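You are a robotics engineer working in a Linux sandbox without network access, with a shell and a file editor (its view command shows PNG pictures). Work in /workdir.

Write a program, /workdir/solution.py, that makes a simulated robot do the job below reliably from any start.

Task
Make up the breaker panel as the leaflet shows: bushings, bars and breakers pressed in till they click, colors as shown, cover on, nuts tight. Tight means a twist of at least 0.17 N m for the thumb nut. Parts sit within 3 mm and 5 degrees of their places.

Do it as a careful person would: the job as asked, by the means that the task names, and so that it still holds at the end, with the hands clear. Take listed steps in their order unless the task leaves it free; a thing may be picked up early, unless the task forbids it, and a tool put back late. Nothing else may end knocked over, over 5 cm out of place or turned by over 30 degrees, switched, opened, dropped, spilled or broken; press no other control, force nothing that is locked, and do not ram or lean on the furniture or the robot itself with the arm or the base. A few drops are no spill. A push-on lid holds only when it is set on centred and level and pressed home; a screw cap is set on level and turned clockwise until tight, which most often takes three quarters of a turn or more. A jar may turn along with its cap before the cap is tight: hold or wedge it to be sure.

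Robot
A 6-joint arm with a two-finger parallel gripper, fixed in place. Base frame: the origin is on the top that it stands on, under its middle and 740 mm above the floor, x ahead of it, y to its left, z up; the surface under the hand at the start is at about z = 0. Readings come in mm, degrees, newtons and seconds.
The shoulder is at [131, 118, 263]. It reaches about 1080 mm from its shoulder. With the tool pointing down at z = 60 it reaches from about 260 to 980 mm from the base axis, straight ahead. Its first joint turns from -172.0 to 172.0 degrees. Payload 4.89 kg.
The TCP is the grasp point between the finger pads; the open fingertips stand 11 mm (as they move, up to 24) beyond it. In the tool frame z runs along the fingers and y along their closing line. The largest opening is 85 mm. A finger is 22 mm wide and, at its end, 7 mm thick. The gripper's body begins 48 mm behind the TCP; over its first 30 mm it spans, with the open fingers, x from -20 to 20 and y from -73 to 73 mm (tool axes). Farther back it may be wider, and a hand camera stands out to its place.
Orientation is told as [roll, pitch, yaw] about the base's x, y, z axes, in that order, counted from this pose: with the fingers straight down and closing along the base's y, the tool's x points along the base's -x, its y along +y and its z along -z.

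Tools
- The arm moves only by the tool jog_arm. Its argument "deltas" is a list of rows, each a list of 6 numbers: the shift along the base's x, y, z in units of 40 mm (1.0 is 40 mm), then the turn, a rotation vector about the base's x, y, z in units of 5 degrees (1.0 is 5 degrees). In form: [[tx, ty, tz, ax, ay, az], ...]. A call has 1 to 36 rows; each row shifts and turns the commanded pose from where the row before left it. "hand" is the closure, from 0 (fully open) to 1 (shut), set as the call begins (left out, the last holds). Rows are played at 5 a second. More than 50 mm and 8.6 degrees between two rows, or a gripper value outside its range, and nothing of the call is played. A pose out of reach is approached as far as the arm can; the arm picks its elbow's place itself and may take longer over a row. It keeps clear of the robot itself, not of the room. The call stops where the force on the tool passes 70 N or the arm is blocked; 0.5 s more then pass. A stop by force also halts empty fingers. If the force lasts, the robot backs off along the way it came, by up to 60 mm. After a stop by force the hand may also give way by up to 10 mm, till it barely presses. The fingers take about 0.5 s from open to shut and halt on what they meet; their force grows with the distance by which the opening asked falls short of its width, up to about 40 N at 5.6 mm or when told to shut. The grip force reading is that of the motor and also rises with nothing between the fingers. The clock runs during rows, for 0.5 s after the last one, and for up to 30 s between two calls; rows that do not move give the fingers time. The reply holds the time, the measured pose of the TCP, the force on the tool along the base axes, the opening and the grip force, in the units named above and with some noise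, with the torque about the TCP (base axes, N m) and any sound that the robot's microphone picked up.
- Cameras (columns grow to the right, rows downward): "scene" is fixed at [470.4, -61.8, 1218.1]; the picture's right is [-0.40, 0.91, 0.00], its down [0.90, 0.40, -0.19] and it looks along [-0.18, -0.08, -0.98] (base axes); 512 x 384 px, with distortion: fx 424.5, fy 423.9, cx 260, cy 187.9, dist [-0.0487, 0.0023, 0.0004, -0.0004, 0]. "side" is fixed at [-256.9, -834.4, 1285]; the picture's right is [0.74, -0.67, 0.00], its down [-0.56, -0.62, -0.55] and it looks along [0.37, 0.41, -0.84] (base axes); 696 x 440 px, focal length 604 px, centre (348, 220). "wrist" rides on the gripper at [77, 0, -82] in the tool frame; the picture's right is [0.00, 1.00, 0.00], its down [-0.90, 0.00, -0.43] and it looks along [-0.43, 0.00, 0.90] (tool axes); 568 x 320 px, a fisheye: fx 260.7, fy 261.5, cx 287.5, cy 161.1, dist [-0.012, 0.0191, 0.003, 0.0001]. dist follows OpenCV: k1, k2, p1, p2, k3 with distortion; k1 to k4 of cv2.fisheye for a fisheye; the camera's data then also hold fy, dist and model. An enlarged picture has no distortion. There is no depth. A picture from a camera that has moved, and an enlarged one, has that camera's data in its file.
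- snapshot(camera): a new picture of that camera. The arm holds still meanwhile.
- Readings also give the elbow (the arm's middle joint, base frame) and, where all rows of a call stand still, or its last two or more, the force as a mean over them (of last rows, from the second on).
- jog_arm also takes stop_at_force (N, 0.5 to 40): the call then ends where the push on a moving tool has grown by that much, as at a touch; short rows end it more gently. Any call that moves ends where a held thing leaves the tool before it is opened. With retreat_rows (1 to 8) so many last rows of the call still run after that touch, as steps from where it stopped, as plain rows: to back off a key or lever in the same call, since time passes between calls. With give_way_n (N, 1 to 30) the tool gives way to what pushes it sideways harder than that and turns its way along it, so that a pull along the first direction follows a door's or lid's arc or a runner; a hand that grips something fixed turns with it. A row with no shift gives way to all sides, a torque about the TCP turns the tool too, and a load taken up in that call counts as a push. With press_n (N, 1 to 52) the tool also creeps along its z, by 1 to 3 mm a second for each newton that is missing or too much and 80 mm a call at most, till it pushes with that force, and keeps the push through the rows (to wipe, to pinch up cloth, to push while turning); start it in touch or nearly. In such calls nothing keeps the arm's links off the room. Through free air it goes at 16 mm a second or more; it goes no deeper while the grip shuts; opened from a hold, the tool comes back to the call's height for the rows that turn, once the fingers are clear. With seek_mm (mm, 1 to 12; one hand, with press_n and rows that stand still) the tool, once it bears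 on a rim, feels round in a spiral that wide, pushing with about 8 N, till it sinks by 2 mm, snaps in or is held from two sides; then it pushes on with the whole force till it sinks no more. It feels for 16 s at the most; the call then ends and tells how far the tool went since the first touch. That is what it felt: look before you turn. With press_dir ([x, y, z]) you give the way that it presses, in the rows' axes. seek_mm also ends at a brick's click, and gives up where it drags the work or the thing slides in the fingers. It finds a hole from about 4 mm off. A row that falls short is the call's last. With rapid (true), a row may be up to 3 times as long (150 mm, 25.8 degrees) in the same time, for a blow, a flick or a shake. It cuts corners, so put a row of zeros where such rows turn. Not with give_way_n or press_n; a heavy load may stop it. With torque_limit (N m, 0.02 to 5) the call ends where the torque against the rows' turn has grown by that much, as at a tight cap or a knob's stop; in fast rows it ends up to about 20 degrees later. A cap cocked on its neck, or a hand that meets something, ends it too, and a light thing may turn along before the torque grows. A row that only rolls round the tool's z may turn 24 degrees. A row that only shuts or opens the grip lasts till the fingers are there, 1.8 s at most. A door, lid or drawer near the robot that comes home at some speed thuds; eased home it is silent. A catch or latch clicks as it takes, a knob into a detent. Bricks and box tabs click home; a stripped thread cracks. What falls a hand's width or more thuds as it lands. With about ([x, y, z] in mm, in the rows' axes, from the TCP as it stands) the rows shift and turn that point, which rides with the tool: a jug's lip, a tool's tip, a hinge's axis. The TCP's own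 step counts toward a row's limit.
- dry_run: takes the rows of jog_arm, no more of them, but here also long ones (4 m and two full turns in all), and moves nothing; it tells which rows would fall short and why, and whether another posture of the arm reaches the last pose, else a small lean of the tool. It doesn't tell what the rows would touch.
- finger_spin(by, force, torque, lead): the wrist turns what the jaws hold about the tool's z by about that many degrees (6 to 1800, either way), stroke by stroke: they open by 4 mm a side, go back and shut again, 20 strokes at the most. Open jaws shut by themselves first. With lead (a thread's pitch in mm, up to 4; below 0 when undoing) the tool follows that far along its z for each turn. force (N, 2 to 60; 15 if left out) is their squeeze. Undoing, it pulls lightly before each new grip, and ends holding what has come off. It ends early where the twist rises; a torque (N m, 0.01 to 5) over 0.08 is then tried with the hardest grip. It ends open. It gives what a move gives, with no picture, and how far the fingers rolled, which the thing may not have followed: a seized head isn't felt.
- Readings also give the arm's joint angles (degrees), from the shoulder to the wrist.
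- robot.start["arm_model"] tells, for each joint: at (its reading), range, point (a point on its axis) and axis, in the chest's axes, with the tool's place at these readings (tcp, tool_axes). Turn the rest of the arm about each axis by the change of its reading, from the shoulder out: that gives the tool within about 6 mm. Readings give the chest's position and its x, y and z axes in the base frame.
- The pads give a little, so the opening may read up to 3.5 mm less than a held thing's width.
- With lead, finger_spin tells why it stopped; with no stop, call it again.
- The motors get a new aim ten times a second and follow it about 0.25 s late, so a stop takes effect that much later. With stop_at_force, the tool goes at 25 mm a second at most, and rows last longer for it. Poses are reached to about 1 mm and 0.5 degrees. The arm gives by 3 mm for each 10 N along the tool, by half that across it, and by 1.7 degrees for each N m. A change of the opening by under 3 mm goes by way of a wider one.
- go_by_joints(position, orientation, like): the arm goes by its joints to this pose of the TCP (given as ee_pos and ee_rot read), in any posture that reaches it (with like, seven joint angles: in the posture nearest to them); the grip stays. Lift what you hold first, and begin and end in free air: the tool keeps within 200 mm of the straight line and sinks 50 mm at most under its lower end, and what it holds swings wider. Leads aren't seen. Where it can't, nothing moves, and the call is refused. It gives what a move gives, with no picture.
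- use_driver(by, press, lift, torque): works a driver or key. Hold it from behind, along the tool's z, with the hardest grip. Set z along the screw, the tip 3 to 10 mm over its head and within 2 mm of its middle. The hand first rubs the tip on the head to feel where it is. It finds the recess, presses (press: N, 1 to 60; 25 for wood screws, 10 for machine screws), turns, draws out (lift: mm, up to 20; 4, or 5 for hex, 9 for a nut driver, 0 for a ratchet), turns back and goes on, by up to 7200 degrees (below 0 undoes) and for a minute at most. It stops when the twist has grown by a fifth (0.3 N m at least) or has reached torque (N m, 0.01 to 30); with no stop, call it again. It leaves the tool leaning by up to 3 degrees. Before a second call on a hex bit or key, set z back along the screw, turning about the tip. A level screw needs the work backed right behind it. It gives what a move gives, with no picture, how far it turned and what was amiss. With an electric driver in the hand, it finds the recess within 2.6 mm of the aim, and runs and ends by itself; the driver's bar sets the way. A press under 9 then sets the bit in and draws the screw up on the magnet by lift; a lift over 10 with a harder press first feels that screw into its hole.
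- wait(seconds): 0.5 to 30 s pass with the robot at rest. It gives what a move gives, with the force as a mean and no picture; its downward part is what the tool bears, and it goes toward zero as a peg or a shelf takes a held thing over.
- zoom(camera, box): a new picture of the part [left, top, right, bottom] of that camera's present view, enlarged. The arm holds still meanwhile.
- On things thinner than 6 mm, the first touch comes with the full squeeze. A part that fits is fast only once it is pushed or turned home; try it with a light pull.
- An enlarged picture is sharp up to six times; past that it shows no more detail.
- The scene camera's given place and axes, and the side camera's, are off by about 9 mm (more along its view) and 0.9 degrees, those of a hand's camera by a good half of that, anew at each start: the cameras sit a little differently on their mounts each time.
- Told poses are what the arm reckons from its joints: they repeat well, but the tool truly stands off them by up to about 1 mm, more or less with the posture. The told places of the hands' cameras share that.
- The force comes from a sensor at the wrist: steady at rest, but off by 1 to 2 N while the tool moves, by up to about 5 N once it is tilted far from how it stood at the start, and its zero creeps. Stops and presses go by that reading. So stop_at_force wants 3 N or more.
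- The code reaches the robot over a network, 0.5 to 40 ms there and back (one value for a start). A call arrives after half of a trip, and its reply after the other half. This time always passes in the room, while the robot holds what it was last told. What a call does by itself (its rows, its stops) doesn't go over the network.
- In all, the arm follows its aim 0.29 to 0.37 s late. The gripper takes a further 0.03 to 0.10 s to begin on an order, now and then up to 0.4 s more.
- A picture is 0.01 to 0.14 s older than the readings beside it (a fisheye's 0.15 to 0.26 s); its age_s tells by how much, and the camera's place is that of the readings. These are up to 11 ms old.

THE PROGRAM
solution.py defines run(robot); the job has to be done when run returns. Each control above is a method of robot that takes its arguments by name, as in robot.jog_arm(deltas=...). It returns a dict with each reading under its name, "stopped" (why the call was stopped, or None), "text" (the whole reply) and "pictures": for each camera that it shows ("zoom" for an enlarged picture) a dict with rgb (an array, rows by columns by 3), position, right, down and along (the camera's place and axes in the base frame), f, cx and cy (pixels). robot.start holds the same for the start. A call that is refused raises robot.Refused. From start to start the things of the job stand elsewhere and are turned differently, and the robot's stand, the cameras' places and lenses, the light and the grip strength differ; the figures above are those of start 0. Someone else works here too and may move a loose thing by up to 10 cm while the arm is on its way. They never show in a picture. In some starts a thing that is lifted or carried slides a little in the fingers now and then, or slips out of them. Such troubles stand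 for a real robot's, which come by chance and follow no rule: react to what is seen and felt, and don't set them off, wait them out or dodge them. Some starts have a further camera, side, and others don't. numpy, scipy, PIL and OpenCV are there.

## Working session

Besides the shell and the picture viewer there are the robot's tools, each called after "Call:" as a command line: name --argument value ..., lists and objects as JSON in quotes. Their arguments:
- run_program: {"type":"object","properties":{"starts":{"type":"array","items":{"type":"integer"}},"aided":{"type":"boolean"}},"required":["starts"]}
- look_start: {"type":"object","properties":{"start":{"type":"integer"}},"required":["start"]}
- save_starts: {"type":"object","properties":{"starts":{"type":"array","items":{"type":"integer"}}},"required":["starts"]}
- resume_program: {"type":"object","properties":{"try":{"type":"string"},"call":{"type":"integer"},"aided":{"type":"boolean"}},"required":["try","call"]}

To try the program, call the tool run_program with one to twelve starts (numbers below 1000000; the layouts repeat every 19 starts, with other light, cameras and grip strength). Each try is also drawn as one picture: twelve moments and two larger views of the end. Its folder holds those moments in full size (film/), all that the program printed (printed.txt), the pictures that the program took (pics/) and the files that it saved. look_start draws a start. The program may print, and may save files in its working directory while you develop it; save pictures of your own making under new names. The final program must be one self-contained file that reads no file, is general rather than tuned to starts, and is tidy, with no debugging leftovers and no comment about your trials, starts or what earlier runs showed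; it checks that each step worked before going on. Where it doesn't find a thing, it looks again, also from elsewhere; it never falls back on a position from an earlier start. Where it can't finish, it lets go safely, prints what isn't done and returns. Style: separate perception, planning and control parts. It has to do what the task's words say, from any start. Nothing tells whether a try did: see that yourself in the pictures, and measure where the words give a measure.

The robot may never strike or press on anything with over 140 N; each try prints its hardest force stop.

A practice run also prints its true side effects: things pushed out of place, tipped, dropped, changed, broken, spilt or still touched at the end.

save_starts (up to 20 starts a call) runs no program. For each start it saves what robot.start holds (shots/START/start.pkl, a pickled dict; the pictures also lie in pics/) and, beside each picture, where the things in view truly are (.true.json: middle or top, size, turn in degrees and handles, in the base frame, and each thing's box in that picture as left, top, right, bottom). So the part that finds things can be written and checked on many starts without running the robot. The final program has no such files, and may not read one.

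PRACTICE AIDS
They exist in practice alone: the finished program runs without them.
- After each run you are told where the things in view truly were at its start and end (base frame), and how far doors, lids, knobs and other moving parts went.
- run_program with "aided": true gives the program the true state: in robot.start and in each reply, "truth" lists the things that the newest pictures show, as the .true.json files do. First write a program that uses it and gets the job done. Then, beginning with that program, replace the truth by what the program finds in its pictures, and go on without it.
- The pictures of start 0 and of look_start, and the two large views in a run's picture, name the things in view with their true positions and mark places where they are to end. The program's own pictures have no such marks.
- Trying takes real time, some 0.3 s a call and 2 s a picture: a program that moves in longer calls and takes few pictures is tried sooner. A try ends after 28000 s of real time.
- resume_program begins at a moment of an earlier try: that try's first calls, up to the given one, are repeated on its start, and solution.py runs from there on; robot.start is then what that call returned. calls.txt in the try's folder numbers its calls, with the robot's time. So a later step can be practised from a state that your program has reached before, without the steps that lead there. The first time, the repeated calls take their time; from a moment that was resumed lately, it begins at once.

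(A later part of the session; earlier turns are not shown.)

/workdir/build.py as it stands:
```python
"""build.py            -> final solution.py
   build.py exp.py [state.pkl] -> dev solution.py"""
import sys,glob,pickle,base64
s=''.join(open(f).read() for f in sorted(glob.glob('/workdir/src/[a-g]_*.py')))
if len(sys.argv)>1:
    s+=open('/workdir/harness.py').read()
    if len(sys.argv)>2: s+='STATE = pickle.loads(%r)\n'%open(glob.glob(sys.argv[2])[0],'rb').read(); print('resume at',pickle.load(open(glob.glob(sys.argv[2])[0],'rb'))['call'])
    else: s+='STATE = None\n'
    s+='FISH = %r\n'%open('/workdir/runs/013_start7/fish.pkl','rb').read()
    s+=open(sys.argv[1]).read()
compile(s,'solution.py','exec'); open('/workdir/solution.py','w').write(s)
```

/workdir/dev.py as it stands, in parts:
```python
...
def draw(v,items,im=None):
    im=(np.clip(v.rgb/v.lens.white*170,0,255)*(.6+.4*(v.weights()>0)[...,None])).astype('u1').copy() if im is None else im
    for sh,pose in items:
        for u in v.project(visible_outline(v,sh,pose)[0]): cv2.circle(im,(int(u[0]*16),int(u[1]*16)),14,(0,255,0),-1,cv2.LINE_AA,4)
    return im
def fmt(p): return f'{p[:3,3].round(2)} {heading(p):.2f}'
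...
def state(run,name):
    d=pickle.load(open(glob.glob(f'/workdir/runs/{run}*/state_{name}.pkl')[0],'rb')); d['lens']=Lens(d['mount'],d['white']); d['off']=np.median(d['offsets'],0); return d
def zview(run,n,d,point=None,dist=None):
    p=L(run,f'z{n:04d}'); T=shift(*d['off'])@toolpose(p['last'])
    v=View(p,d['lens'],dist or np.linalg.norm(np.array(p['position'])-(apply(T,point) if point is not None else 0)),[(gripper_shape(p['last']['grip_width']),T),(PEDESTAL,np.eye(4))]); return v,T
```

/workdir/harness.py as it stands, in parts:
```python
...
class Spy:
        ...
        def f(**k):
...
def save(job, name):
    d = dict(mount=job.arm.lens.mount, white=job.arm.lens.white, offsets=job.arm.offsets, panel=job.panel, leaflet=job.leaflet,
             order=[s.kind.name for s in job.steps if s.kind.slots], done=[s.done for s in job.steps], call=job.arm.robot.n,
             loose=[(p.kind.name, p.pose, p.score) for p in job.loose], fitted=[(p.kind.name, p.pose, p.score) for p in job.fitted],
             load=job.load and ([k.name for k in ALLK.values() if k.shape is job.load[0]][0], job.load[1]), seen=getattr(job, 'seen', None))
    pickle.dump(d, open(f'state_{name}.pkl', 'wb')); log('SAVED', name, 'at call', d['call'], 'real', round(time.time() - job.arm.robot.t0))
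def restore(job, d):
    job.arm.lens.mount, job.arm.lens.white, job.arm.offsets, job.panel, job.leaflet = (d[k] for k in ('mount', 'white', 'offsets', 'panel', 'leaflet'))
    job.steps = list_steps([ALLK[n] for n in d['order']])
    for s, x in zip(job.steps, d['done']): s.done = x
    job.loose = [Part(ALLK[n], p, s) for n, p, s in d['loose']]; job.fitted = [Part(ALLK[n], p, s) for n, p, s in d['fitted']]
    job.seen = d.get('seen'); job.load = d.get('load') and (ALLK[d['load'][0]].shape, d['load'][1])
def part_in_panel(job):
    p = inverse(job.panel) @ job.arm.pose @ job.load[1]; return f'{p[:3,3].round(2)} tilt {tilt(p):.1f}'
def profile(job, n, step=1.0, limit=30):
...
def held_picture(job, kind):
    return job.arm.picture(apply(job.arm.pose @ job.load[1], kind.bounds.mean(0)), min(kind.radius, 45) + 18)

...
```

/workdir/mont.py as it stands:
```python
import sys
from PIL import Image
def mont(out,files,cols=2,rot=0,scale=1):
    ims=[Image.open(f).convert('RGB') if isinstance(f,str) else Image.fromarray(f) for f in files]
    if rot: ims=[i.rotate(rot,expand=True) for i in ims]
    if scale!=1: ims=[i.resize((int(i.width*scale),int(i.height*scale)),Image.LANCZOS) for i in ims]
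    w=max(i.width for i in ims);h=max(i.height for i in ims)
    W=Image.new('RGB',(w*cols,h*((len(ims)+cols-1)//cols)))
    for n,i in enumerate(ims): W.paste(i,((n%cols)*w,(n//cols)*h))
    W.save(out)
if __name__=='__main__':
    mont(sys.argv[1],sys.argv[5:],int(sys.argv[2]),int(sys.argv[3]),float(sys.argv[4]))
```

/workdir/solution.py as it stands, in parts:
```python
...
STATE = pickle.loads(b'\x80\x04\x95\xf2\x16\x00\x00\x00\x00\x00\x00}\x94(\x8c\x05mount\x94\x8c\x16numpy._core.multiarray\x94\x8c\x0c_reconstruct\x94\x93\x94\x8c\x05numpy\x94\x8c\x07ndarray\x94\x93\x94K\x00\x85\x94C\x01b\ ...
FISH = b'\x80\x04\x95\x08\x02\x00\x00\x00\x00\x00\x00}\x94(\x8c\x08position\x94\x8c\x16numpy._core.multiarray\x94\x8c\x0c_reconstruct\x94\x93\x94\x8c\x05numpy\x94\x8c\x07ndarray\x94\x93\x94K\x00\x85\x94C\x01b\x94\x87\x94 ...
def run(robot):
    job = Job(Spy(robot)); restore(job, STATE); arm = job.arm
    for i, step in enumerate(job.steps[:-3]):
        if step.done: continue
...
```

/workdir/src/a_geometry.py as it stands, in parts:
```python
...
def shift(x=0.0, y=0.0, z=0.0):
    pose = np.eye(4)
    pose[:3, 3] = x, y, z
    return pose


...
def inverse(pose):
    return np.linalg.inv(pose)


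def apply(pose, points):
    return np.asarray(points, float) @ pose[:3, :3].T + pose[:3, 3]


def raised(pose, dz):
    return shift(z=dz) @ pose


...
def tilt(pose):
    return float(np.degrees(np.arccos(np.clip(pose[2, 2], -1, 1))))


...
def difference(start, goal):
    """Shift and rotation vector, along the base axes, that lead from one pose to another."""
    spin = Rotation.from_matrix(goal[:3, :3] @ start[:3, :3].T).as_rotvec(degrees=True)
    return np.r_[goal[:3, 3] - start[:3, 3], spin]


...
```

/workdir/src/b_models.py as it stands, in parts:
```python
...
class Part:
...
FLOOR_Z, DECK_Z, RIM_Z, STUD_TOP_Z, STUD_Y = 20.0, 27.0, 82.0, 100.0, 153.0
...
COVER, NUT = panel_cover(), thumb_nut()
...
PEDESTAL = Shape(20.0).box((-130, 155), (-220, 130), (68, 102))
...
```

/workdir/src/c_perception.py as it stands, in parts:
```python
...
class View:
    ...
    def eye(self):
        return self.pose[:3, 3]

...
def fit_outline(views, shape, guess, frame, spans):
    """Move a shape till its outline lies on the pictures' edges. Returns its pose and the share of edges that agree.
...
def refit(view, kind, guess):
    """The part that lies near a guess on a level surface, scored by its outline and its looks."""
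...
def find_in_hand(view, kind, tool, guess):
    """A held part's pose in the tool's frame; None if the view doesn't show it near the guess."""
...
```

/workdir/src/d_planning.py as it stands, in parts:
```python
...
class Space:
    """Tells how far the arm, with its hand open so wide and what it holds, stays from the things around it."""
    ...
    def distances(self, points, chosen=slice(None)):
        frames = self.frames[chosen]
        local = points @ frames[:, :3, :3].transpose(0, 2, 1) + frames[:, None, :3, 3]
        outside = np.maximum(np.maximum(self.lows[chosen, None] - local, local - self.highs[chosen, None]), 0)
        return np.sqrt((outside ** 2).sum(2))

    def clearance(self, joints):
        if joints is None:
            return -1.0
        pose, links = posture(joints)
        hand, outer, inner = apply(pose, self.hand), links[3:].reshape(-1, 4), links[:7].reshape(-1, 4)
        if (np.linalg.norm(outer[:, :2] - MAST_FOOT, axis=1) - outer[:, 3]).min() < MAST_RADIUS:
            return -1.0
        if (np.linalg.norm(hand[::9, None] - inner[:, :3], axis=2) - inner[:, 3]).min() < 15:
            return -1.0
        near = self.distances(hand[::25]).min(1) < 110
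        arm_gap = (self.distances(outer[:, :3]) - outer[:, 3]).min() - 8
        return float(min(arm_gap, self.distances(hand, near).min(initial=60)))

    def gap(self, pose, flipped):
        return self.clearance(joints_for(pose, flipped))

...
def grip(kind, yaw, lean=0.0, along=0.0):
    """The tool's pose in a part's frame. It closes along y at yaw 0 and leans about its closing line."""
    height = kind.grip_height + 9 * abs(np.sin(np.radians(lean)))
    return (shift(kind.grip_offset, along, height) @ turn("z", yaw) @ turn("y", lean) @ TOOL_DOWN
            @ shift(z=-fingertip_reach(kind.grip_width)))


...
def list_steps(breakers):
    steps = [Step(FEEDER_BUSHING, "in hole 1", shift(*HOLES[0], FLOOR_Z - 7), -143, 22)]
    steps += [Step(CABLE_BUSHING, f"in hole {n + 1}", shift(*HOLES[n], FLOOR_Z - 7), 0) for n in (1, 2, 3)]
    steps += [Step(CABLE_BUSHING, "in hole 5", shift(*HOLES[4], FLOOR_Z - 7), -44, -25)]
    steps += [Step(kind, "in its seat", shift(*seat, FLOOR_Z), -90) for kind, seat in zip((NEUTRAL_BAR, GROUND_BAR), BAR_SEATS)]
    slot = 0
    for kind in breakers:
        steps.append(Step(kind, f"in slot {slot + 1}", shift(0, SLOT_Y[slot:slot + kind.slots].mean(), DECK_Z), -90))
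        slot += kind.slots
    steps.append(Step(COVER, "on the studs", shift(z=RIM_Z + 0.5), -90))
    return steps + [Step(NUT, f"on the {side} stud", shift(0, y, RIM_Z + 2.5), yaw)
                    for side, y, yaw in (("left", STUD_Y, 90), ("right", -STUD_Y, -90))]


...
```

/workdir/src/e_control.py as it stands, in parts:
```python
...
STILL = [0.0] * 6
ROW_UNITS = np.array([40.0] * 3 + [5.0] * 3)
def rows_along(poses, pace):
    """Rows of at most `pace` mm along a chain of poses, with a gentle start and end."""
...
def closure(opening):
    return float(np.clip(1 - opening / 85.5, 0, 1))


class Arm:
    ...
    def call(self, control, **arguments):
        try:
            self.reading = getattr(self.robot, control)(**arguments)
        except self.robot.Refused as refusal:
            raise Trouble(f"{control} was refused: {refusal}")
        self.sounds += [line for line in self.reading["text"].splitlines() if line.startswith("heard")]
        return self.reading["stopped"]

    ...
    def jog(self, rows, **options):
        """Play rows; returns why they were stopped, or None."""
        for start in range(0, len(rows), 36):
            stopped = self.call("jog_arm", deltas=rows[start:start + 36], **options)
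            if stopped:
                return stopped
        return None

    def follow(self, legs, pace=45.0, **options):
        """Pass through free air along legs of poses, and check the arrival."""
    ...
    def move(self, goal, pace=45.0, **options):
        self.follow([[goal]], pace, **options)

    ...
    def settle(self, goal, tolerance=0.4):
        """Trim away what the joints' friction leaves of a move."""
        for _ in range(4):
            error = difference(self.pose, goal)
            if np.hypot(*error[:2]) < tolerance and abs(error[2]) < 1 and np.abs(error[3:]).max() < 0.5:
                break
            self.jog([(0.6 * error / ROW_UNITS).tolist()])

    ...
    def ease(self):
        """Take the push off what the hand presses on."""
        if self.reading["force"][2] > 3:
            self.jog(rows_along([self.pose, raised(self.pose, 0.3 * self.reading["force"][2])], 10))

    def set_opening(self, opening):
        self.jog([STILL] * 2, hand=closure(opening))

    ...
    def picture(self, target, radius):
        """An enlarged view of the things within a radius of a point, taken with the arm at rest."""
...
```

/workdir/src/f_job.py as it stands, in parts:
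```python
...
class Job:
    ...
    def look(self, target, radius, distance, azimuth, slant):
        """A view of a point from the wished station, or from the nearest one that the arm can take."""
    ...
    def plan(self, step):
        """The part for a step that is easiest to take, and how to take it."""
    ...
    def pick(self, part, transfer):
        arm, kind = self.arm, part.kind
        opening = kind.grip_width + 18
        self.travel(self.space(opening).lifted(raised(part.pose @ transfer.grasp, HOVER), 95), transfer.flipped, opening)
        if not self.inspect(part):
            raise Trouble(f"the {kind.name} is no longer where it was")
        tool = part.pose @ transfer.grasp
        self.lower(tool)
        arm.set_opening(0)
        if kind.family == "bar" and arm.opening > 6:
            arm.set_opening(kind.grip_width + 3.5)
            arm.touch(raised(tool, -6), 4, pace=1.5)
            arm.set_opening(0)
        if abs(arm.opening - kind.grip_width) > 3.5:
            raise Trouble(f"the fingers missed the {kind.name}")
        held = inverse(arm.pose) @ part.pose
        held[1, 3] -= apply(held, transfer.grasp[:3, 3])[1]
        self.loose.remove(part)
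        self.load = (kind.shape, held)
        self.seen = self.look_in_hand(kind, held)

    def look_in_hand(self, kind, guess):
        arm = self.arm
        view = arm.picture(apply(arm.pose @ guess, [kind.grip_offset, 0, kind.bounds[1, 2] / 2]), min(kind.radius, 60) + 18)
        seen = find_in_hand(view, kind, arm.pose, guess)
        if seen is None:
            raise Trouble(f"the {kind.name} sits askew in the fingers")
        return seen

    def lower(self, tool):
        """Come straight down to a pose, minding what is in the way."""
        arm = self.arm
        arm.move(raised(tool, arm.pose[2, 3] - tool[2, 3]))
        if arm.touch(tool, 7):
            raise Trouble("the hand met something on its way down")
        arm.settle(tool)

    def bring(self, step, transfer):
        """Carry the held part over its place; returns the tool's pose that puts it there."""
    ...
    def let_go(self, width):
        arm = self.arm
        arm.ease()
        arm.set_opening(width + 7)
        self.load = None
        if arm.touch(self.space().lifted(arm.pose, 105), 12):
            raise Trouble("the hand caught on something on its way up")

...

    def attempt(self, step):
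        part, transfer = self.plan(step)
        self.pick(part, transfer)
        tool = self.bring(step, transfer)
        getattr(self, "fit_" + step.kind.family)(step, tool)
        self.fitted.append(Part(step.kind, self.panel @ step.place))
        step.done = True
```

Call:
resume_program --try "017_start7" --call 172

```text
start 7: the program ran to its end; ended at 687 s after 188 calls; force stops 0; side effects: none; picture: runs/018_start7/film.png
truly, at the start (base frame, mm): panel cover middle [289.0, 208.0, 12.0], turned -93.0 degrees; feeder bushing middle [499.0, 255.0, 11.0], turned -101.0 degrees; cable bushing middle [439.0, 225.0, 11.0], turned -116.0 degrees; cable bushing middle [497.0, 86.0, 11.0], turned -74.0 degrees; cable bushing middle [468.0, 137.0, 11.0], turned -79.0 degrees; cable bushing middle [441.0, 71.0, 11.0], turned -113.0 degrees; neutral bar middle [117.0, -351.0, 11.0], turned -58.0 degrees; ground bar middle [106.0, -592.0, 11.0], turned -78.0 degrees; main breaker middle [412.0, -433.0, 37.0], turned -70.0 degrees; red breaker middle [387.0, -660.0, 37.0], turned -95.0 degrees; yellow breaker middle [269.0, -412.0, 37.0], turned -104.0 degrees; blue breaker middle [262.0, -664.0, 37.0], turned -91.0 degrees; white breaker middle [269.0, -536.0, 37.0], turned -90.0 degrees; yellow breaker middle [294.0, -595.0, 37.0], turned -99.0 degrees; green breaker middle [303.0, -475.0, 37.0], turned -75.0 degrees; blue breaker middle [411.0, -508.0, 37.0], turned -89.0 degrees
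truly, at the end (base frame, mm): panel cover middle [289.0, 208.0, 12.0], turned -93.0 degrees; feeder bushing middle [368.0, -75.0, 24.0], turned -125.0 degrees; cable bushing middle [368.0, -198.0, 24.0], turned -175.0 degrees; cable bushing middle [368.0, -314.0, 24.0], turned -119.0 degrees; cable bushing middle [368.0, -256.0, 24.0], turned -136.0 degrees; cable bushing middle [368.0, -140.0, 24.0], turned -162.0 degrees; neutral bar middle [225.0, -118.0, 32.0], turned -90.0 degrees; ground bar middle [78.0, -599.0, 8.0], turned -81.0 degrees; main breaker middle [294.0, -76.0, 64.0], turned -90.0 degrees; red breaker middle [294.0, -127.0, 64.0], turned -90.0 degrees; yellow breaker middle [294.0, -165.0, 64.0], turned -90.0 degrees; blue breaker middle [294.0, -292.0, 64.0], turned -90.0 degrees; white breaker middle [294.0, -215.0, 64.0], turned -90.0 degrees; yellow breaker middle [198.0, -484.0, 12.0], turned -58.0 degrees; green breaker middle [294.0, -266.0, 64.0], turned -90.0 degrees; blue breaker middle [294.0, -190.0, 64.0], turned -90.0 degrees
12 the arm fell short by 186 mm (stopped in row 15: the held thing left the tool; the commanded pose is now the measured one)
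```

```bash
cd /workdir; grep -E "STEP|IN HAND|INSPECT|heard|stopped|TROUB" runs/018_start7/log.txt | sed 's/the force on the tool changed by as much as was asked; the commanded pose is now the measured one/TOUCH/; s/{deltas.*} t/t/; s/M \[[^]]*\]//' | cut -c1-170; grep -n "left the tool" runs/018_start7/calls.txt | cut -c1-200; tail -1 runs/018_start7/log.txt
```

```text
STEP 7 main breaker
   INSPECT main breaker True 0.92 [ 412.87 -432.61    1.51] [ 0.   0.  20.1] [-0.03  0.82  0.56]
   IN HAND main breaker [ 0.08 -0.14  0.83 -0.03  0.09  0.29]
   IN HAND main breaker [ 0.25  0.67 -0.04 -0.54 -0.1  -0.15]
193 jog touch<click_in<fit_breaker<attempt t400 [294.1, -80.2, 106.1] [0.1, 14.1, -90.2] F [-1.2, -0.2, 1.4]  w 44.8 heard: snap | stopped in row 13: the force on the too
STEP 8 red breaker
   INSPECT red breaker True 0.95 [ 388.26 -659.78    1.51] [ 0.   0.  -4.9] [ 0.57 -0.01  0.33]
   IN HAND red breaker [-0.4  -0.37  1.38  0.05 -0.07  0.14]
   IN HAND red breaker [-0.54  0.39 -0.44 -0.37 -0.21 -0.1 ]
219 jog touch<click_in<fit_breaker<attempt t445 [294.4, -128.5, 105.7] [-0.2, 7.1, -89.9] F [0.3, 1.1, -4.2]  w 44.8 heard: snap | stopped in row 12: the force on the too
STEP 9 yellow breaker
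   INSPECT yellow breaker True 0.94 [ 270.21 -410.99    1.51] [  0.    0.  -13.8] [0.15 0.55 0.3 ]
   IN HAND yellow breaker [-1.25 -0.1   2.12 -0.04 -0.01 -0.02]
   IN HAND yellow breaker [ 0.14 -0.24 -0.38  0.05 -0.13 -0.29]
240 jog touch<click_in<fit_breaker<attempt t481 [294.3, -163.8, 105.3] [0.0, 0.1, -90.1] F [1.0, -0.9, -2.0]  w 44.8 heard: snap | stopped in row 12: the force on the too
STEP 10 blue breaker
   INSPECT blue breaker True 0.93 [ 411.99 -507.33    1.51] [0.  0.  0.7] [ 0.6  -0.04 -0.38]
   IN HAND blue breaker [-0.7   0.16  2.04 -0.09 -0.22 -0.35]
   IN HAND blue breaker [-0.03 -0.31 -0.35  0.11 -0.38  0.19]
259 jog touch<click_in<fit_breaker<attempt t516 [294.2, -189.6, 105.7] [0.0, 0.2, -89.8] F [-0.4, 0.1, 1.1]  w 44.8 heard: snap | stopped in row 12: the force on the tool
STEP 11 white breaker
   INSPECT white breaker True 0.95 [ 270.03 -535.15    1.51] [ 0.  0. -0.] [ 1.08  0.4  -0.6 ]
   IN HAND white breaker [-0.76 -0.08  1.64  0.11 -0.11 -0.17]
   IN HAND white breaker [ 0.   -0.25  0.21 -0.04 -0.02 -0.06]
284 jog touch<click_in<fit_breaker<attempt t556 [294.2, -214.8, 105.0] [0.1, -0.2, -89.8] F [-0.1, 1.6, 0.5]  w 44.8 heard: snap | stopped in row 13: the force on the too
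STEP 12 yellow breaker
   INSPECT yellow breaker True 0.93 [ 295.28 -594.69    1.51] [ 0.   0.  -8.8] [0.96 0.   0.18]
   IN HAND yellow breaker [-0.98  0.21  1.69  0.   -0.25 -0.15]
298 jog travel<bring<attempt t579 [311.7, -420.9, 228.2] [0.3, -0.3, -94.1] F [0.1, -0.6, -0.5]  w 0.0 heard: thud | stopped in row 15: the held thing left the tool; the 
TROUBLE the arm fell short by 186 mm (stopped in row 15: the held thing left the tool; the commanded pose is now the measured one)
STEP 13 green breaker
   INSPECT green breaker True 0.93 [ 315.71 -479.97    1.51] [ 0.   0.  -4.6] [ 11.87  -4.77 -20.47]
   IN HAND green breaker [-1.04  0.42  1.89 -0.23 -0.16 -0.23]
   IN HAND green breaker [ 0.01 -0.31  0.05  0.23 -0.17  0.14]
314 jog touch<click_in<fit_breaker<attempt t608 [294.3, -265.7, 105.4] [0.3, -0.2, -90.0] F [-0.9, 0.7, 1.4]  w 44.8 heard: snap | stopped in row 12: the force on the too
STEP 14 blue breaker
   INSPECT blue breaker True 0.92 [ 263.28 -663.6     1.51] [ 0.   0.  -1.1] [0.4  0.13 0.19]
   IN HAND blue breaker [-0.96  0.21  2.03 -0.03 -0.21 -0.42]
   IN HAND blue breaker [ 0.45 -0.05  2.42  0.09  0.11  0.2 ]
335 jog touch<click_in<fit_breaker<attempt t645 [294.2, -291.0, 107.8] [0.1, -0.3, -89.8] F [-0.1, 0.1, -0.4]  w 44.8 heard: snap | stopped in row 12: the force on the to
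STEP 15 yellow breaker
   INSPECT yellow breaker True 0.91 [ 485.64 -569.85    1.51] [ 0.   0.  -5.8] [ 0.72 -0.29 -0.03]
   IN HAND yellow breaker [-1.38 -0.02  1.86 -0.02  0.01 -0.16]
   IN HAND yellow breaker [-0.27 -0.21  0.4   0.14  0.1  -0.04]
358 jog touch<click_in<fit_breaker<attempt t684 [294.2, -316.4, 105.0] [0.0, 0.0, -89.7] F [0.5, 4.3, -0.8]  w 44.8 heard: snap | stopped in row 12: the force on the tool
SAVED s15 at call 360 real 395
```

```bash
cd /workdir && python - <<'E'
s=open('src/f_job.py').read()
s=s.replace('''        self.seen = self.look_in_hand(kind, held)
''','''        self.seen = self.look_in_hand(kind, held)
        self.draw_clear()

    def draw_clear(self):
        """Bring a part that reaches under the robot's pedestal out from under it."""
        arm, space = self.arm, Space([(PEDESTAL, np.eye(4))], self.arm.opening, self.load)
        for dx in (0, 20, 40, 60, 90):
            if all(space.hand_gap(shift(dx, 0, dz) @ arm.pose) > 10 for dz in (50, 75, 100)):
                break
        if dx:
            arm.follow([[raised(arm.pose, 30)], [shift(dx, 0, 30) @ arm.pose]], 15)
''')
s=s.replace('''    def attempt(self''','''    def fit_cover(self, step, tool):
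        self.lower(raised(tool, 23))

    def attempt(self''')
open('src/f_job.py','w').write(s)
s=open('src/d_planning.py').read()
s=s.replace('''    def gap(self, pose''','''    def hand_gap(self, pose):
        hand = apply(pose, self.hand)
        return float(self.distances(hand, self.distances(hand[::25]).min(1) < 110).min(initial=60))

    def gap(self, pose''')
s=s.replace('''        near = self.distances(hand[::25]).min(1) < 110
        arm_gap = (self.distances(outer[:, :3]) - outer[:, 3]).min() - 8
        return float(min(arm_gap, self.distances(hand, near).min(initial=60)))
''','''        return float(min((self.distances(outer[:, :3]) - outer[:, 3]).min() - 8, self.hand_gap(pose)))
''')
open('src/d_planning.py','w').write(s)
E
cat > e5.py <<'E'
def run(robot):
    job = Job(Spy(robot)); restore(job, STATE); arm = job.arm
    step = job.steps[-3]
    part, T = job.plan(step); job.pick(part, T); tool = job.bring(step, T); save(job, 'overcover')
    job.lower(raised(tool, 23)); print(part_in_panel(job))
    profile(job, 28, limit=12); print(part_in_panel(job), arm.opening)
    job.let_go(10); job.fitted.append(Part(COVER, job.panel @ step.place)); step.done = True
    v = job.look(apply(job.panel, [0, 0, 84]), 190, 330, 0, 10); p = refit(v, COVER, job.panel @ step.place); print(p.score, difference(job.panel @ step.place, p.pose))
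    save(job, 'covered')
    step = job.steps[-1]
    part, T = job.plan(step); job.pick(part, T); tool = job.bring(step, T); save(job, 'overnut')
    job.lower(raised(tool, 19)); print(part_in_panel(job))
    profile(job, 20, limit=6); print(part_in_panel(job), arm.opening); save(job, 'onstud')
    arm.ease(); held_picture(job, NUT)
    for i in range(3):
        arm.call('finger_spin', by=360, lead=1.0, torque=0.25); print(arm.reading['text'].replace('\n', ' | ')[:900]); print(part_in_panel(job)); held_picture(job, NUT)
E
python build.py e5.py 'runs/013_start7/state_ready.pkl'
```

```text
resume at 46
```

Call:
resume_program --try "013_start7" --call 46

```text
start 7: the program ran to its end; ended at 276 s after 94 calls; force stops 0; side effects: none; picture: runs/019_start7/film.png
truly, at the start (base frame, mm): panel cover middle [289.0, 208.0, 12.0], turned -93.0 degrees; feeder bushing middle [499.0, 255.0, 11.0], turned -101.0 degrees; cable bushing middle [439.0, 225.0, 11.0], turned -116.0 degrees; cable bushing middle [497.0, 86.0, 11.0], turned -74.0 degrees; cable bushing middle [468.0, 137.0, 11.0], turned -79.0 degrees; cable bushing middle [441.0, 71.0, 11.0], turned -113.0 degrees; neutral bar middle [117.0, -351.0, 11.0], turned -58.0 degrees; ground bar middle [106.0, -592.0, 11.0], turned -78.0 degrees; main breaker middle [412.0, -433.0, 37.0], turned -70.0 degrees; red breaker middle [387.0, -660.0, 37.0], turned -95.0 degrees; yellow breaker middle [269.0, -412.0, 37.0], turned -104.0 degrees; blue breaker middle [262.0, -664.0, 37.0], turned -91.0 degrees; white breaker middle [269.0, -536.0, 37.0], turned -90.0 degrees; yellow breaker middle [294.0, -595.0, 37.0], turned -99.0 degrees; green breaker middle [303.0, -475.0, 37.0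], turned -75.0 degrees; blue breaker middle [411.0, -508.0, 37.0], turned -89.0 degrees
truly, at the end (base frame, mm): panel cover middle [300.0, -191.0, 97.0], turned -90.0 degrees; feeder bushing middle [499.0, 255.0, 11.0], turned -101.0 degrees; cable bushing middle [439.0, 225.0, 11.0], turned -116.0 degrees; cable bushing middle [497.0, 86.0, 11.0], turned -74.0 degrees; cable bushing middle [468.0, 137.0, 11.0], turned -79.0 degrees; cable bushing middle [441.0, 71.0, 11.0], turned -113.0 degrees; neutral bar middle [117.0, -351.0, 11.0], turned -58.0 degrees; ground bar middle [106.0, -592.0, 11.0], turned -78.0 degrees; main breaker middle [412.0, -433.0, 37.0], turned -70.0 degrees; red breaker middle [387.0, -660.0, 37.0], turned -95.0 degrees; yellow breaker middle [269.0, -412.0, 37.0], turned -104.0 degrees; blue breaker middle [262.0, -664.0, 37.0], turned -91.0 degrees; white breaker middle [269.0, -536.0, 37.0], turned -90.0 degrees; yellow breaker middle [294.0, -595.0, 37.0], turned -99.0 degrees; green breaker middle [303.0, -475.0, 37.0], turned -75.0 degrees; blue breaker middle [411.0, -508.0, 37.0], turned -89.0 degrees
[  0.13  -0.54 105.18] tilt 0.2
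104.8:[1,0,0] 103.3:[0,-1,0] 102.8:[1,-1,-1] 101.4:[1,-1,0] 100.7:[1,-1,-1] 99.4:[1,-1,1] 99.0:[0,-1,0] 98.3:[0,1,2] 98.3:[0,4,4] 98.2:[0,4,7] 97.6:[0,5,9] 95.9:[0,5,9] 92.9:[0,4,2] 91.6:[1,4,2] 90.3:[1,4,1] 90.3:[0,4,1] 89.4:[0,4,2] 88.0:[1,4,1] 87.1:[1,4,1] 86.0:[1,4,1] 84.7:[1,4,2] 84.6:[0,5,5] 84.6:[0,6,8] 84.6:[-1,6,11] 84.6:[-1,8,14]
[ 0.08  0.6  84.56] tilt 0.0 13.2
0.5134583823608374 [ 0.62 -0.69  0.    0.    0.   -0.01]
[   0.06 -152.77  103.25] tilt 0.2
102.5:[0,0,0] 102.5:[-1,0,-1] 100.6:[0,0,0] 99.5:[0,1,0] 99.6:[0,1,0] 98.3:[0,1,0] 97.3:[0,1,0] 96.1:[0,1,0] 94.9:[0,1,0] 93.8:[0,0,0] 92.6:[0,0,0] 92.6:[-1,2,2] 92.6:[-1,3,5] 92.6:[-1,3,8]
[  -0.04 -153.07   92.55] tilt 0.2 22.4
time: 216.1 | ee_pos: [294.2, -342.6, 124.4] | ee_rot: [0.2, -2.4, -90.1] | force: [-0.1, -0.2, -0.4] | mean force: [-0.31, -0.19, -0.39] | ft_torque: [0.0, -0.04, -0.01] | grip_width: 34.4 | gripper_force: 0.1 | joint angles: [-74.2, 8.1, 0.0, 137.1, 147.5, 90.4, 15.8] | elbow: [83.0, -55.8, 684.1] | chest position: [0.3, -0.1, 263.1] | chest axes: [[1.0, 0.0, 0.0], [0.0, 1.0, 0.0], [0.0, 0.0, 1.0]] | fingers rolled: 360.0 | strokes: 4
[  -0.03 -153.81   91.35] tilt 0.3
time: 245.7 | ee_pos: [294.0, -342.4, 123.2] | ee_rot: [0.6, -2.4, -89.9] | force: [-0.7, 0.1, -0.6] | mean force: [-0.51, 0.8, -0.7] | ft_torque: [-0.03, -0.14, 0.01] | grip_width: 34.4 | gripper_force: 0.1 | joint angles: [-74.4, 8.1, 0.0, 137.4, 148.0, 90.1, 15.4] | elbow: [83.0, -55.8, 684.1] | chest position: [0.3, -0.1, 263.1] | chest axes: [[1.0, 0.0, 0.0], [0.0, 1.0, 0.0], [0.0, 0.0, 1.0]] | fingers rolled: 360.0 | strokes: 4
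[  -0.02 -153.62   90.13] tilt 0.7
time: 275.4 | ee_pos: [294.0, -342.2, 122.1] | ee_rot: [0.9, -2.7, -89.5] | force: [0.4, 0.5, 0.2] | mean force: [0.14, 0.49, 0.09] | ft_torque: [-0.09, 0.0, 0.0] | grip_width: 34.4 | gripper_force: 0.0 | joint angles: [-74.6, 8.2, 0.0, 137.7, 148.8, 89.9, 14.9] | elbow: [83.2, -57.0, 684.1] | chest position: [0.3, -0.1, 263.1] | chest axes: [[1.0, 0.0, 0.0], [0.0, 1.0, 0.0], [0.0, 0.0, 1.0]] | fingers rolled: 360.0 | strokes: 4
[   0.15 -153.57   89.06] tilt 1.1
```

```bash
cd /workdir && grep -E "IN HAND|INSPECT|heard|stopped|zoom|SAVED" runs/019_start7/log.txt | cut -c1-110; cat > t2.py <<'E'
from dev import *
run='019_start7'; ims=[]
ns=[int(f[-8:-4]) for f in sorted(glob.glob(f'runs/{run}/z*.pkl'))]; d=state(run,'overcover'); d2=state(run,'overnut'); P=d['panel']
for i,n in enumerate(ns):
    if i in (1,2):
        H=d['load'][1]; v,T=zview(run,n,d,apply(H,[40,0,11])); q=find_in_hand(v,COVER,T,H); ims.append(draw(v,[(COVER.shape,T@q)]))
    elif i==0: v,T=zview(run,n,d,[0,0,115]); ims.append(draw(v,[(COVER.shape,refit(v,COVER,[p for k,p,s in state('013_start7','ready')['loose'] if k=='cover'][0]).pose)]))
    elif i==3: v,T=zview(run,n,d,dist=330); p=refit(v,COVER,P@shift(z=84.7)); print(p.score); ims.append(draw(v,[(COVER.shape,p.pose)]))
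    elif i==4: v,T=zview(run,n,d,[0,0,115]); ims.append(draw(v,[]))
    else:
        H=d2['load'][1]; v,T=zview(run,n,d,apply(H,[0,0,7]))
        g=T@H if i<8 else P@shift(0,-153,91)
        q,ag=fit_outline([v],NUT.shape,g,g,(3,.9,3,.9,5,0) if i<7 else (0,0,6,0,0,0)); print(n,round(ag,2),fmt(inverse(P)@q),tilt(q)); ims.append(draw(v,[(NUT.shape,q)]))
mont('v/a.png',ims,4,0,0.7)
E
python t2.py
```

```text
50 zoom picture<inspect<inspect<pick [86, 0, 406, 320]
   INSPECT cover True 0.54 [282.93 208.42   1.51] [ 0.   0.  -3.3] [-0.95 -1.01 -0.01]
55 zoom picture<look_in_hand<pick<_run_code [143, 31, 431, 320]
   IN HAND cover [-2.08 -0.38  1.72 -0.33 -0.26 -0.01]
58 zoom picture<look_in_hand<bring<_run_code [144, 36, 428, 320]
   IN HAND cover [ 2.17 -0.15  0.53 -0.28  0.5   0.7 ]
SAVED overcover at call 58 real 29
96 zoom picture<look<_run_code<_run_module_as_main [151, 24, 423, 297]
SAVED covered at call 96 real 87
99 zoom picture<inspect<inspect<pick [237, 92, 338, 194]
   INSPECT thumb nut True 0.88 [547.86 147.59   1.51] [0. 0. 0.] [-0.79  0.13  0.  ]
104 zoom picture<look_in_hand<pick<_run_code [229, 152, 345, 267]
   IN HAND thumb nut [-0.51 -0.01  0.6  -0.03 -1.58  0.  ]
108 zoom picture<look_in_hand<bring<_run_code [230, 152, 344, 267]
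   IN HAND thumb nut [-0.09 -0.09  0.78 -0.03  2.14 -0.  ]
SAVED overnut at call 108 real 116
SAVED onstud at call 128 real 142
131 zoom picture<held_picture<_run_code<_run_module_as_main [229, 154, 345, 269]
134 zoom picture<held_picture<_run_code<_run_module_as_main [229, 154, 345, 269]
137 zoom picture<held_picture<_run_code<_run_module_as_main [229, 154, 345, 269]
140 zoom picture<held_picture<_run_code<_run_module_as_main [229, 154, 345, 269]
0.6058705017304705
104 0.98 [253.21 337.64  -0.64] -0.05 1.4582633924511015
108 1.0 [   0.05 -153.51  103.75] -74.82 0.981608010383304
131 1.0 [  -0.09 -153.06   92.26] -75.33 0.22191445515867284
134 0.99 [  -0.   -153.     91.12] 0.00 0.0
137 0.99 [  -0.   -153.     90.52] 0.00 0.0
140 1.0 [  -0.   -153.     89.69] 0.00 0.0
```

View /workdir/v/a.png

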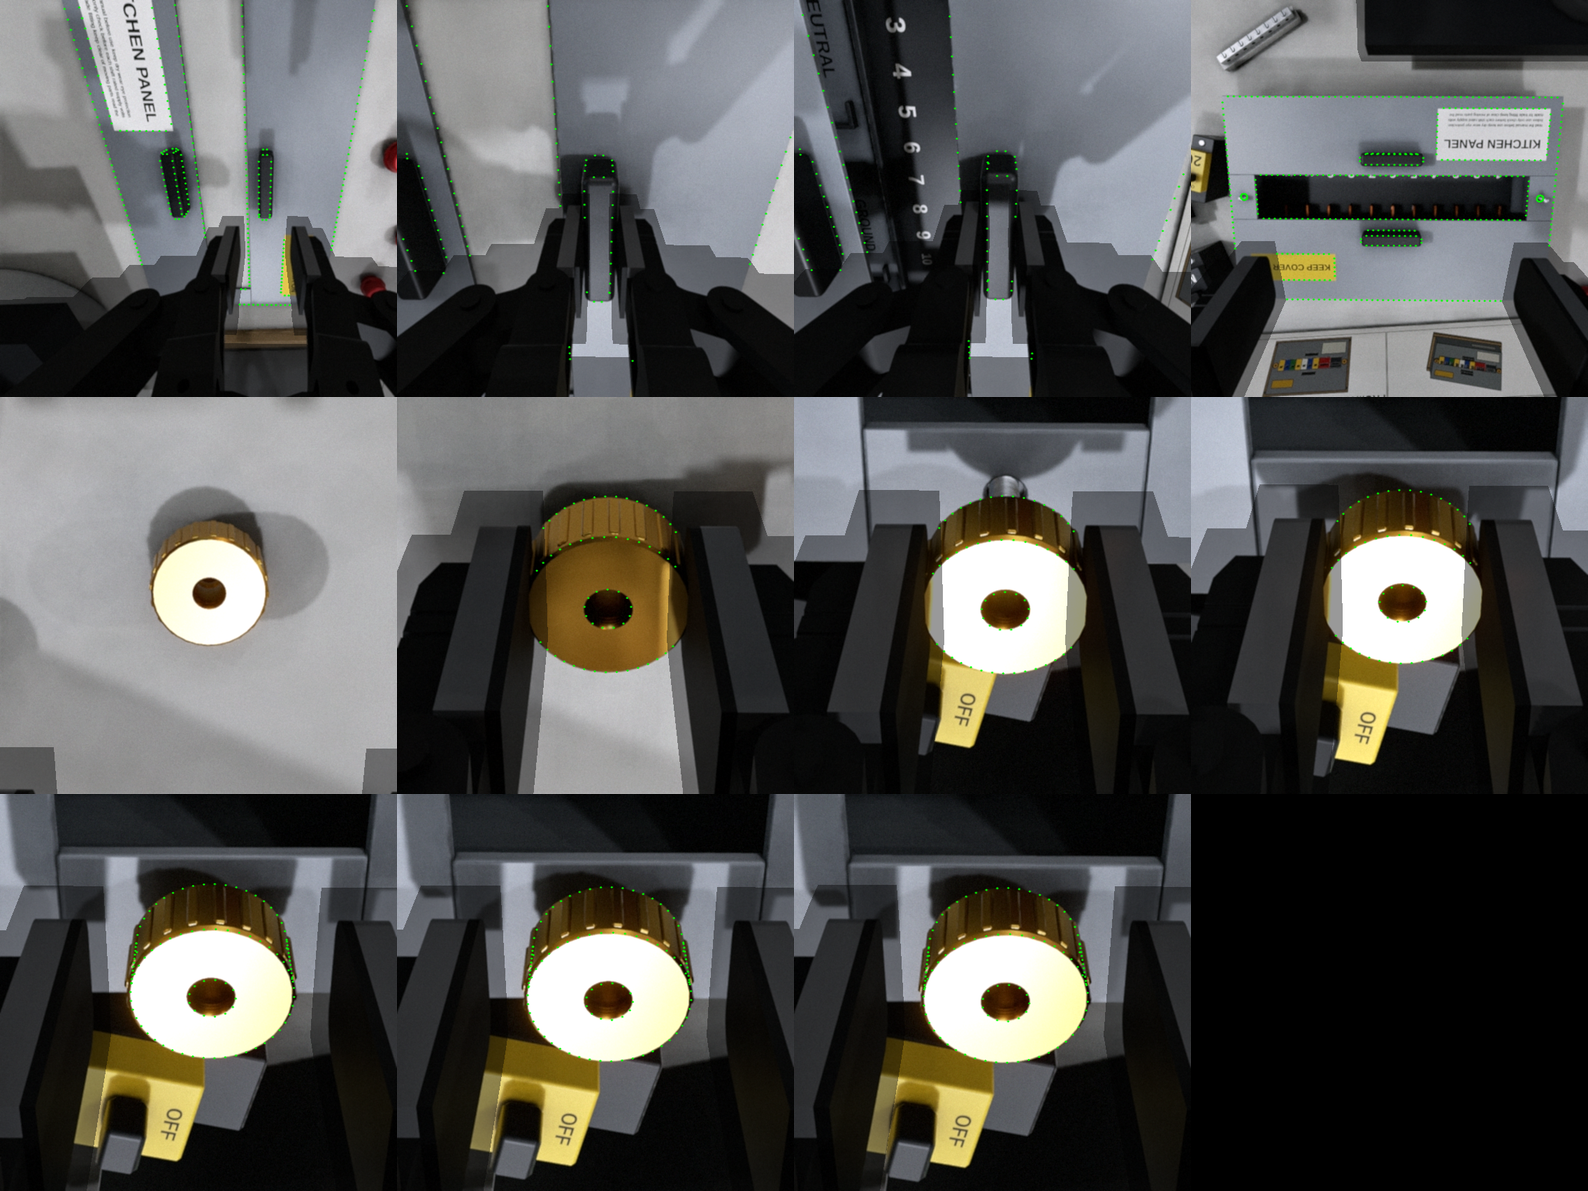

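```bash
cd /workdir && sed -i 's/shift(z=RIM_Z + 0.5), -90/shift(z=COVER_Z), -90/; s/shift(0, y, RIM_Z + 2.5), yaw/shift(0, y, COVER_Z + 2), yaw/' src/d_planning.py && sed -i 's/^FLOOR_Z, DECK_Z, RIM_Z, STUD_TOP_Z, STUD_Y = .*/FLOOR_Z, DECK_Z, RIM_Z, COVER_Z, STUD_TOP_Z, STUD_Y = 20.0, 27.0, 82.0, 84.7, 100.0, 153.0/' src/b_models.py && cat > e6.py <<'E'
def run(robot):
    job = Job(Spy(robot)); restore(job, STATE); arm = job.arm
    arm.ease(); arm.set_opening(30); job.load = None
    stud = job.panel @ shift(0, -STUD_Y, 0)
    start = stud @ shift(z=93.5 - 6.5) @ grip(NUT, -90 + 24)
    arm.move(start); arm.settle(start)
    def height():
        v = arm.picture(apply(stud, [0, 0, 97]), 28); g = stud @ shift(z=90)
        q, ag = fit_outline([v], NUT.shape, g, g, (0, 0, 6, 0, 0, 0)); return round((inverse(stud) @ q)[2, 3], 2), round(ag, 2)
    print(height()); out = []
    for i in range(34):
        st = arm.jog([STILL] * 2 + [[0, 0, -0.1 / 40, 0, 0, -4]] * 4, hand=closure(20.4), torque_limit=0.15)
        out.append(f"{i}:{arm.reading['ft_torque'][2]}/{arm.reading['force'][2]}/{arm.opening}/{arm.reading['gripper_force']}/{arm.reading['ee_rot'][2]}" + ('STOP' if st else ''))
        back = difference(arm.pose, start)
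        arm.jog([STILL] * 2 + [(back / 4 / ROW_UNITS).tolist()] * 4 if 0 else [STILL] * 2 + rows_along([arm.pose, start], 10), hand=closure(29.5))
        if i % 9 == 8: out.append(str(height()))
        if st: break
    print(' '.join(out), height()); save(job, 'snug')
    arm.set_opening(0); arm.call('wait', seconds=0.5); print(arm.reading['ft_torque']); out = []
    for i in range(24):
        arm.sounds.clear(); arm.jog([[0, 0, 0, 0, 0, -0.5], STILL, STILL]); out.append(f"{arm.reading['ee_rot'][2]}:{arm.reading['ft_torque'][2]}" + ''.join(arm.sounds))
    print(' '.join(out)); arm.set_opening(30); print(height())
E
python build.py e6.py 'runs/019_start7/state_onstud.pkl'
```

```text
resume at 128
```

Call:
resume_program --try "019_start7" --call 128

```text
start 7: the program ran to its end; ended at 456 s after 111 calls; force stops 0; side effects: none; picture: runs/020_start7/film.png
truly, at the start (base frame, mm): panel cover middle [289.0, 208.0, 12.0], turned -93.0 degrees; feeder bushing middle [499.0, 255.0, 11.0], turned -101.0 degrees; cable bushing middle [439.0, 225.0, 11.0], turned -116.0 degrees; cable bushing middle [497.0, 86.0, 11.0], turned -74.0 degrees; cable bushing middle [468.0, 137.0, 11.0], turned -79.0 degrees; cable bushing middle [441.0, 71.0, 11.0], turned -113.0 degrees; neutral bar middle [117.0, -351.0, 11.0], turned -58.0 degrees; ground bar middle [106.0, -592.0, 11.0], turned -78.0 degrees; main breaker middle [412.0, -433.0, 37.0], turned -70.0 degrees; red breaker middle [387.0, -660.0, 37.0], turned -95.0 degrees; yellow breaker middle [269.0, -412.0, 37.0], turned -104.0 degrees; blue breaker middle [262.0, -664.0, 37.0], turned -91.0 degrees; white breaker middle [269.0, -536.0, 37.0], turned -90.0 degrees; yellow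 breaker middle [294.0, -595.0, 37.0], turned -99.0 degrees; green breaker middle [303.0, -475.0, 37.0], turned -75.0 degrees; blue breaker middle [411.0, -508.0, 37.0], turned -89.0 degrees
truly, at the end (base frame, mm): panel cover middle [300.0, -191.0, 97.0], turned -90.0 degrees; feeder bushing middle [499.0, 255.0, 11.0], turned -101.0 degrees; cable bushing middle [439.0, 225.0, 11.0], turned -116.0 degrees; cable bushing middle [497.0, 86.0, 11.0], turned -74.0 degrees; cable bushing middle [468.0, 137.0, 11.0], turned -79.0 degrees; cable bushing middle [441.0, 71.0, 11.0], turned -113.0 degrees; neutral bar middle [117.0, -351.0, 11.0], turned -58.0 degrees; ground bar middle [106.0, -592.0, 11.0], turned -78.0 degrees; main breaker middle [412.0, -433.0, 37.0], turned -70.0 degrees; red breaker middle [387.0, -660.0, 37.0], turned -95.0 degrees; yellow breaker middle [269.0, -412.0, 37.0], turned -104.0 degrees; blue breaker middle [262.0, -664.0, 37.0], turned -91.0 degrees; white breaker middle [269.0, -536.0, 37.0], turned -90.0 degrees; yellow breaker middle [294.0, -595.0, 37.0], turned -99.0 degrees; green breaker middle [303.0, -475.0, 37.0], turned -75.0 degrees; blue breaker middle [411.0, -508.0, 37.0], turned -89.0 degrees
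(np.float64(92.1), 0.97)
0:0.02/0.4/22.8/9.5/-145.8 1:0.04/-0.1/22.8/9.2/-146.0 2:0.01/0.1/22.4/5.4/-146.0 3:0.01/-0.8/22.8/9.3/-145.5 4:0.01/-0.2/22.8/8.8/-146.4 5:0.01/-0.5/22.4/5.4/-146.0 6:0.02/-0.5/22.8/9.7/-146.1 7:0.02/-0.3/22.8/9.2/-145.7 8:0.02/-0.2/22.4/4.4/-146.2 (np.float64(90.43), 1.0) 9:0.01/0.1/22.8/9.5/-145.8 10:0.03/-0.6/22.4/8.0/-146.1 11:0.03/-0.2/22.8/9.4/-146.0 12:0.02/0.5/22.8/8.8/-145.3 13:0.04/-0.5/22.0/5.7/-146.2 14:0.04/-0.9/22.0/8.0/-146.1 15:0.01/-0.3/22.0/7.8/-146.0 16:0.02/0.2/22.4/8.8/-145.7 17:0.03/0.0/22.4/8.0/-146.1 (np.float64(88.73), 0.97) 18:0.02/-0.7/22.4/7.8/-145.8 19:0.04/0.1/22.8/9.2/-146.3 20:0.0/-0.4/22.4/8.1/-145.8 21:0.03/0.7/22.4/7.9/-146.1 22:0.01/-0.3/22.4/7.6/-146.0 23:0.02/-0.7/22.4/8.3/-145.8 24:0.04/-0.7/22.8/9.2/-146.2 25:0.04/-0.3/22.0/7.8/-145.8 26:0.05/0.2/22.8/10.6/-145.9 (np.float64(87.46), 0.99) 27:0.07/0.5/22.8/9.5/-146.0 28:0.0/0.4/22.8/10.9/-146.1 29:0.1/0.7/22.8/11.0/-145.7 30:0.02/0.4/22.8/11.5/-146.2 31:0.1/-0.4/22.8/11.5/-145.7 32:0.07/0.8/22.8/8.9/-146.1 33:0.08/0.5/22.8/9.1/-146.0 (np.float64(87.04), 0.99)
[0.16, -0.3, -0.06]
-68.6:0.13 -70.9:0.07 -73.3:0.05 -75.9:0.04 -78.6:0.08 -80.9:0.09 -83.2:0.21 -85.9:0.12 -88.1:0.21 -90.7:0.17 -93.3:0.23 -95.7:0.26 -98.4:0.23 -100.6:0.2 -103.3:0.19 -105.6:0.11 -108.4:0.2 -110.9:0.13 -113.3:0.12 -115.8:0.05 -118.6:0.02 -120.9:0.08 -123.5:0.14 -125.7:0.24
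(np.float64(87.44), 0.97)
```

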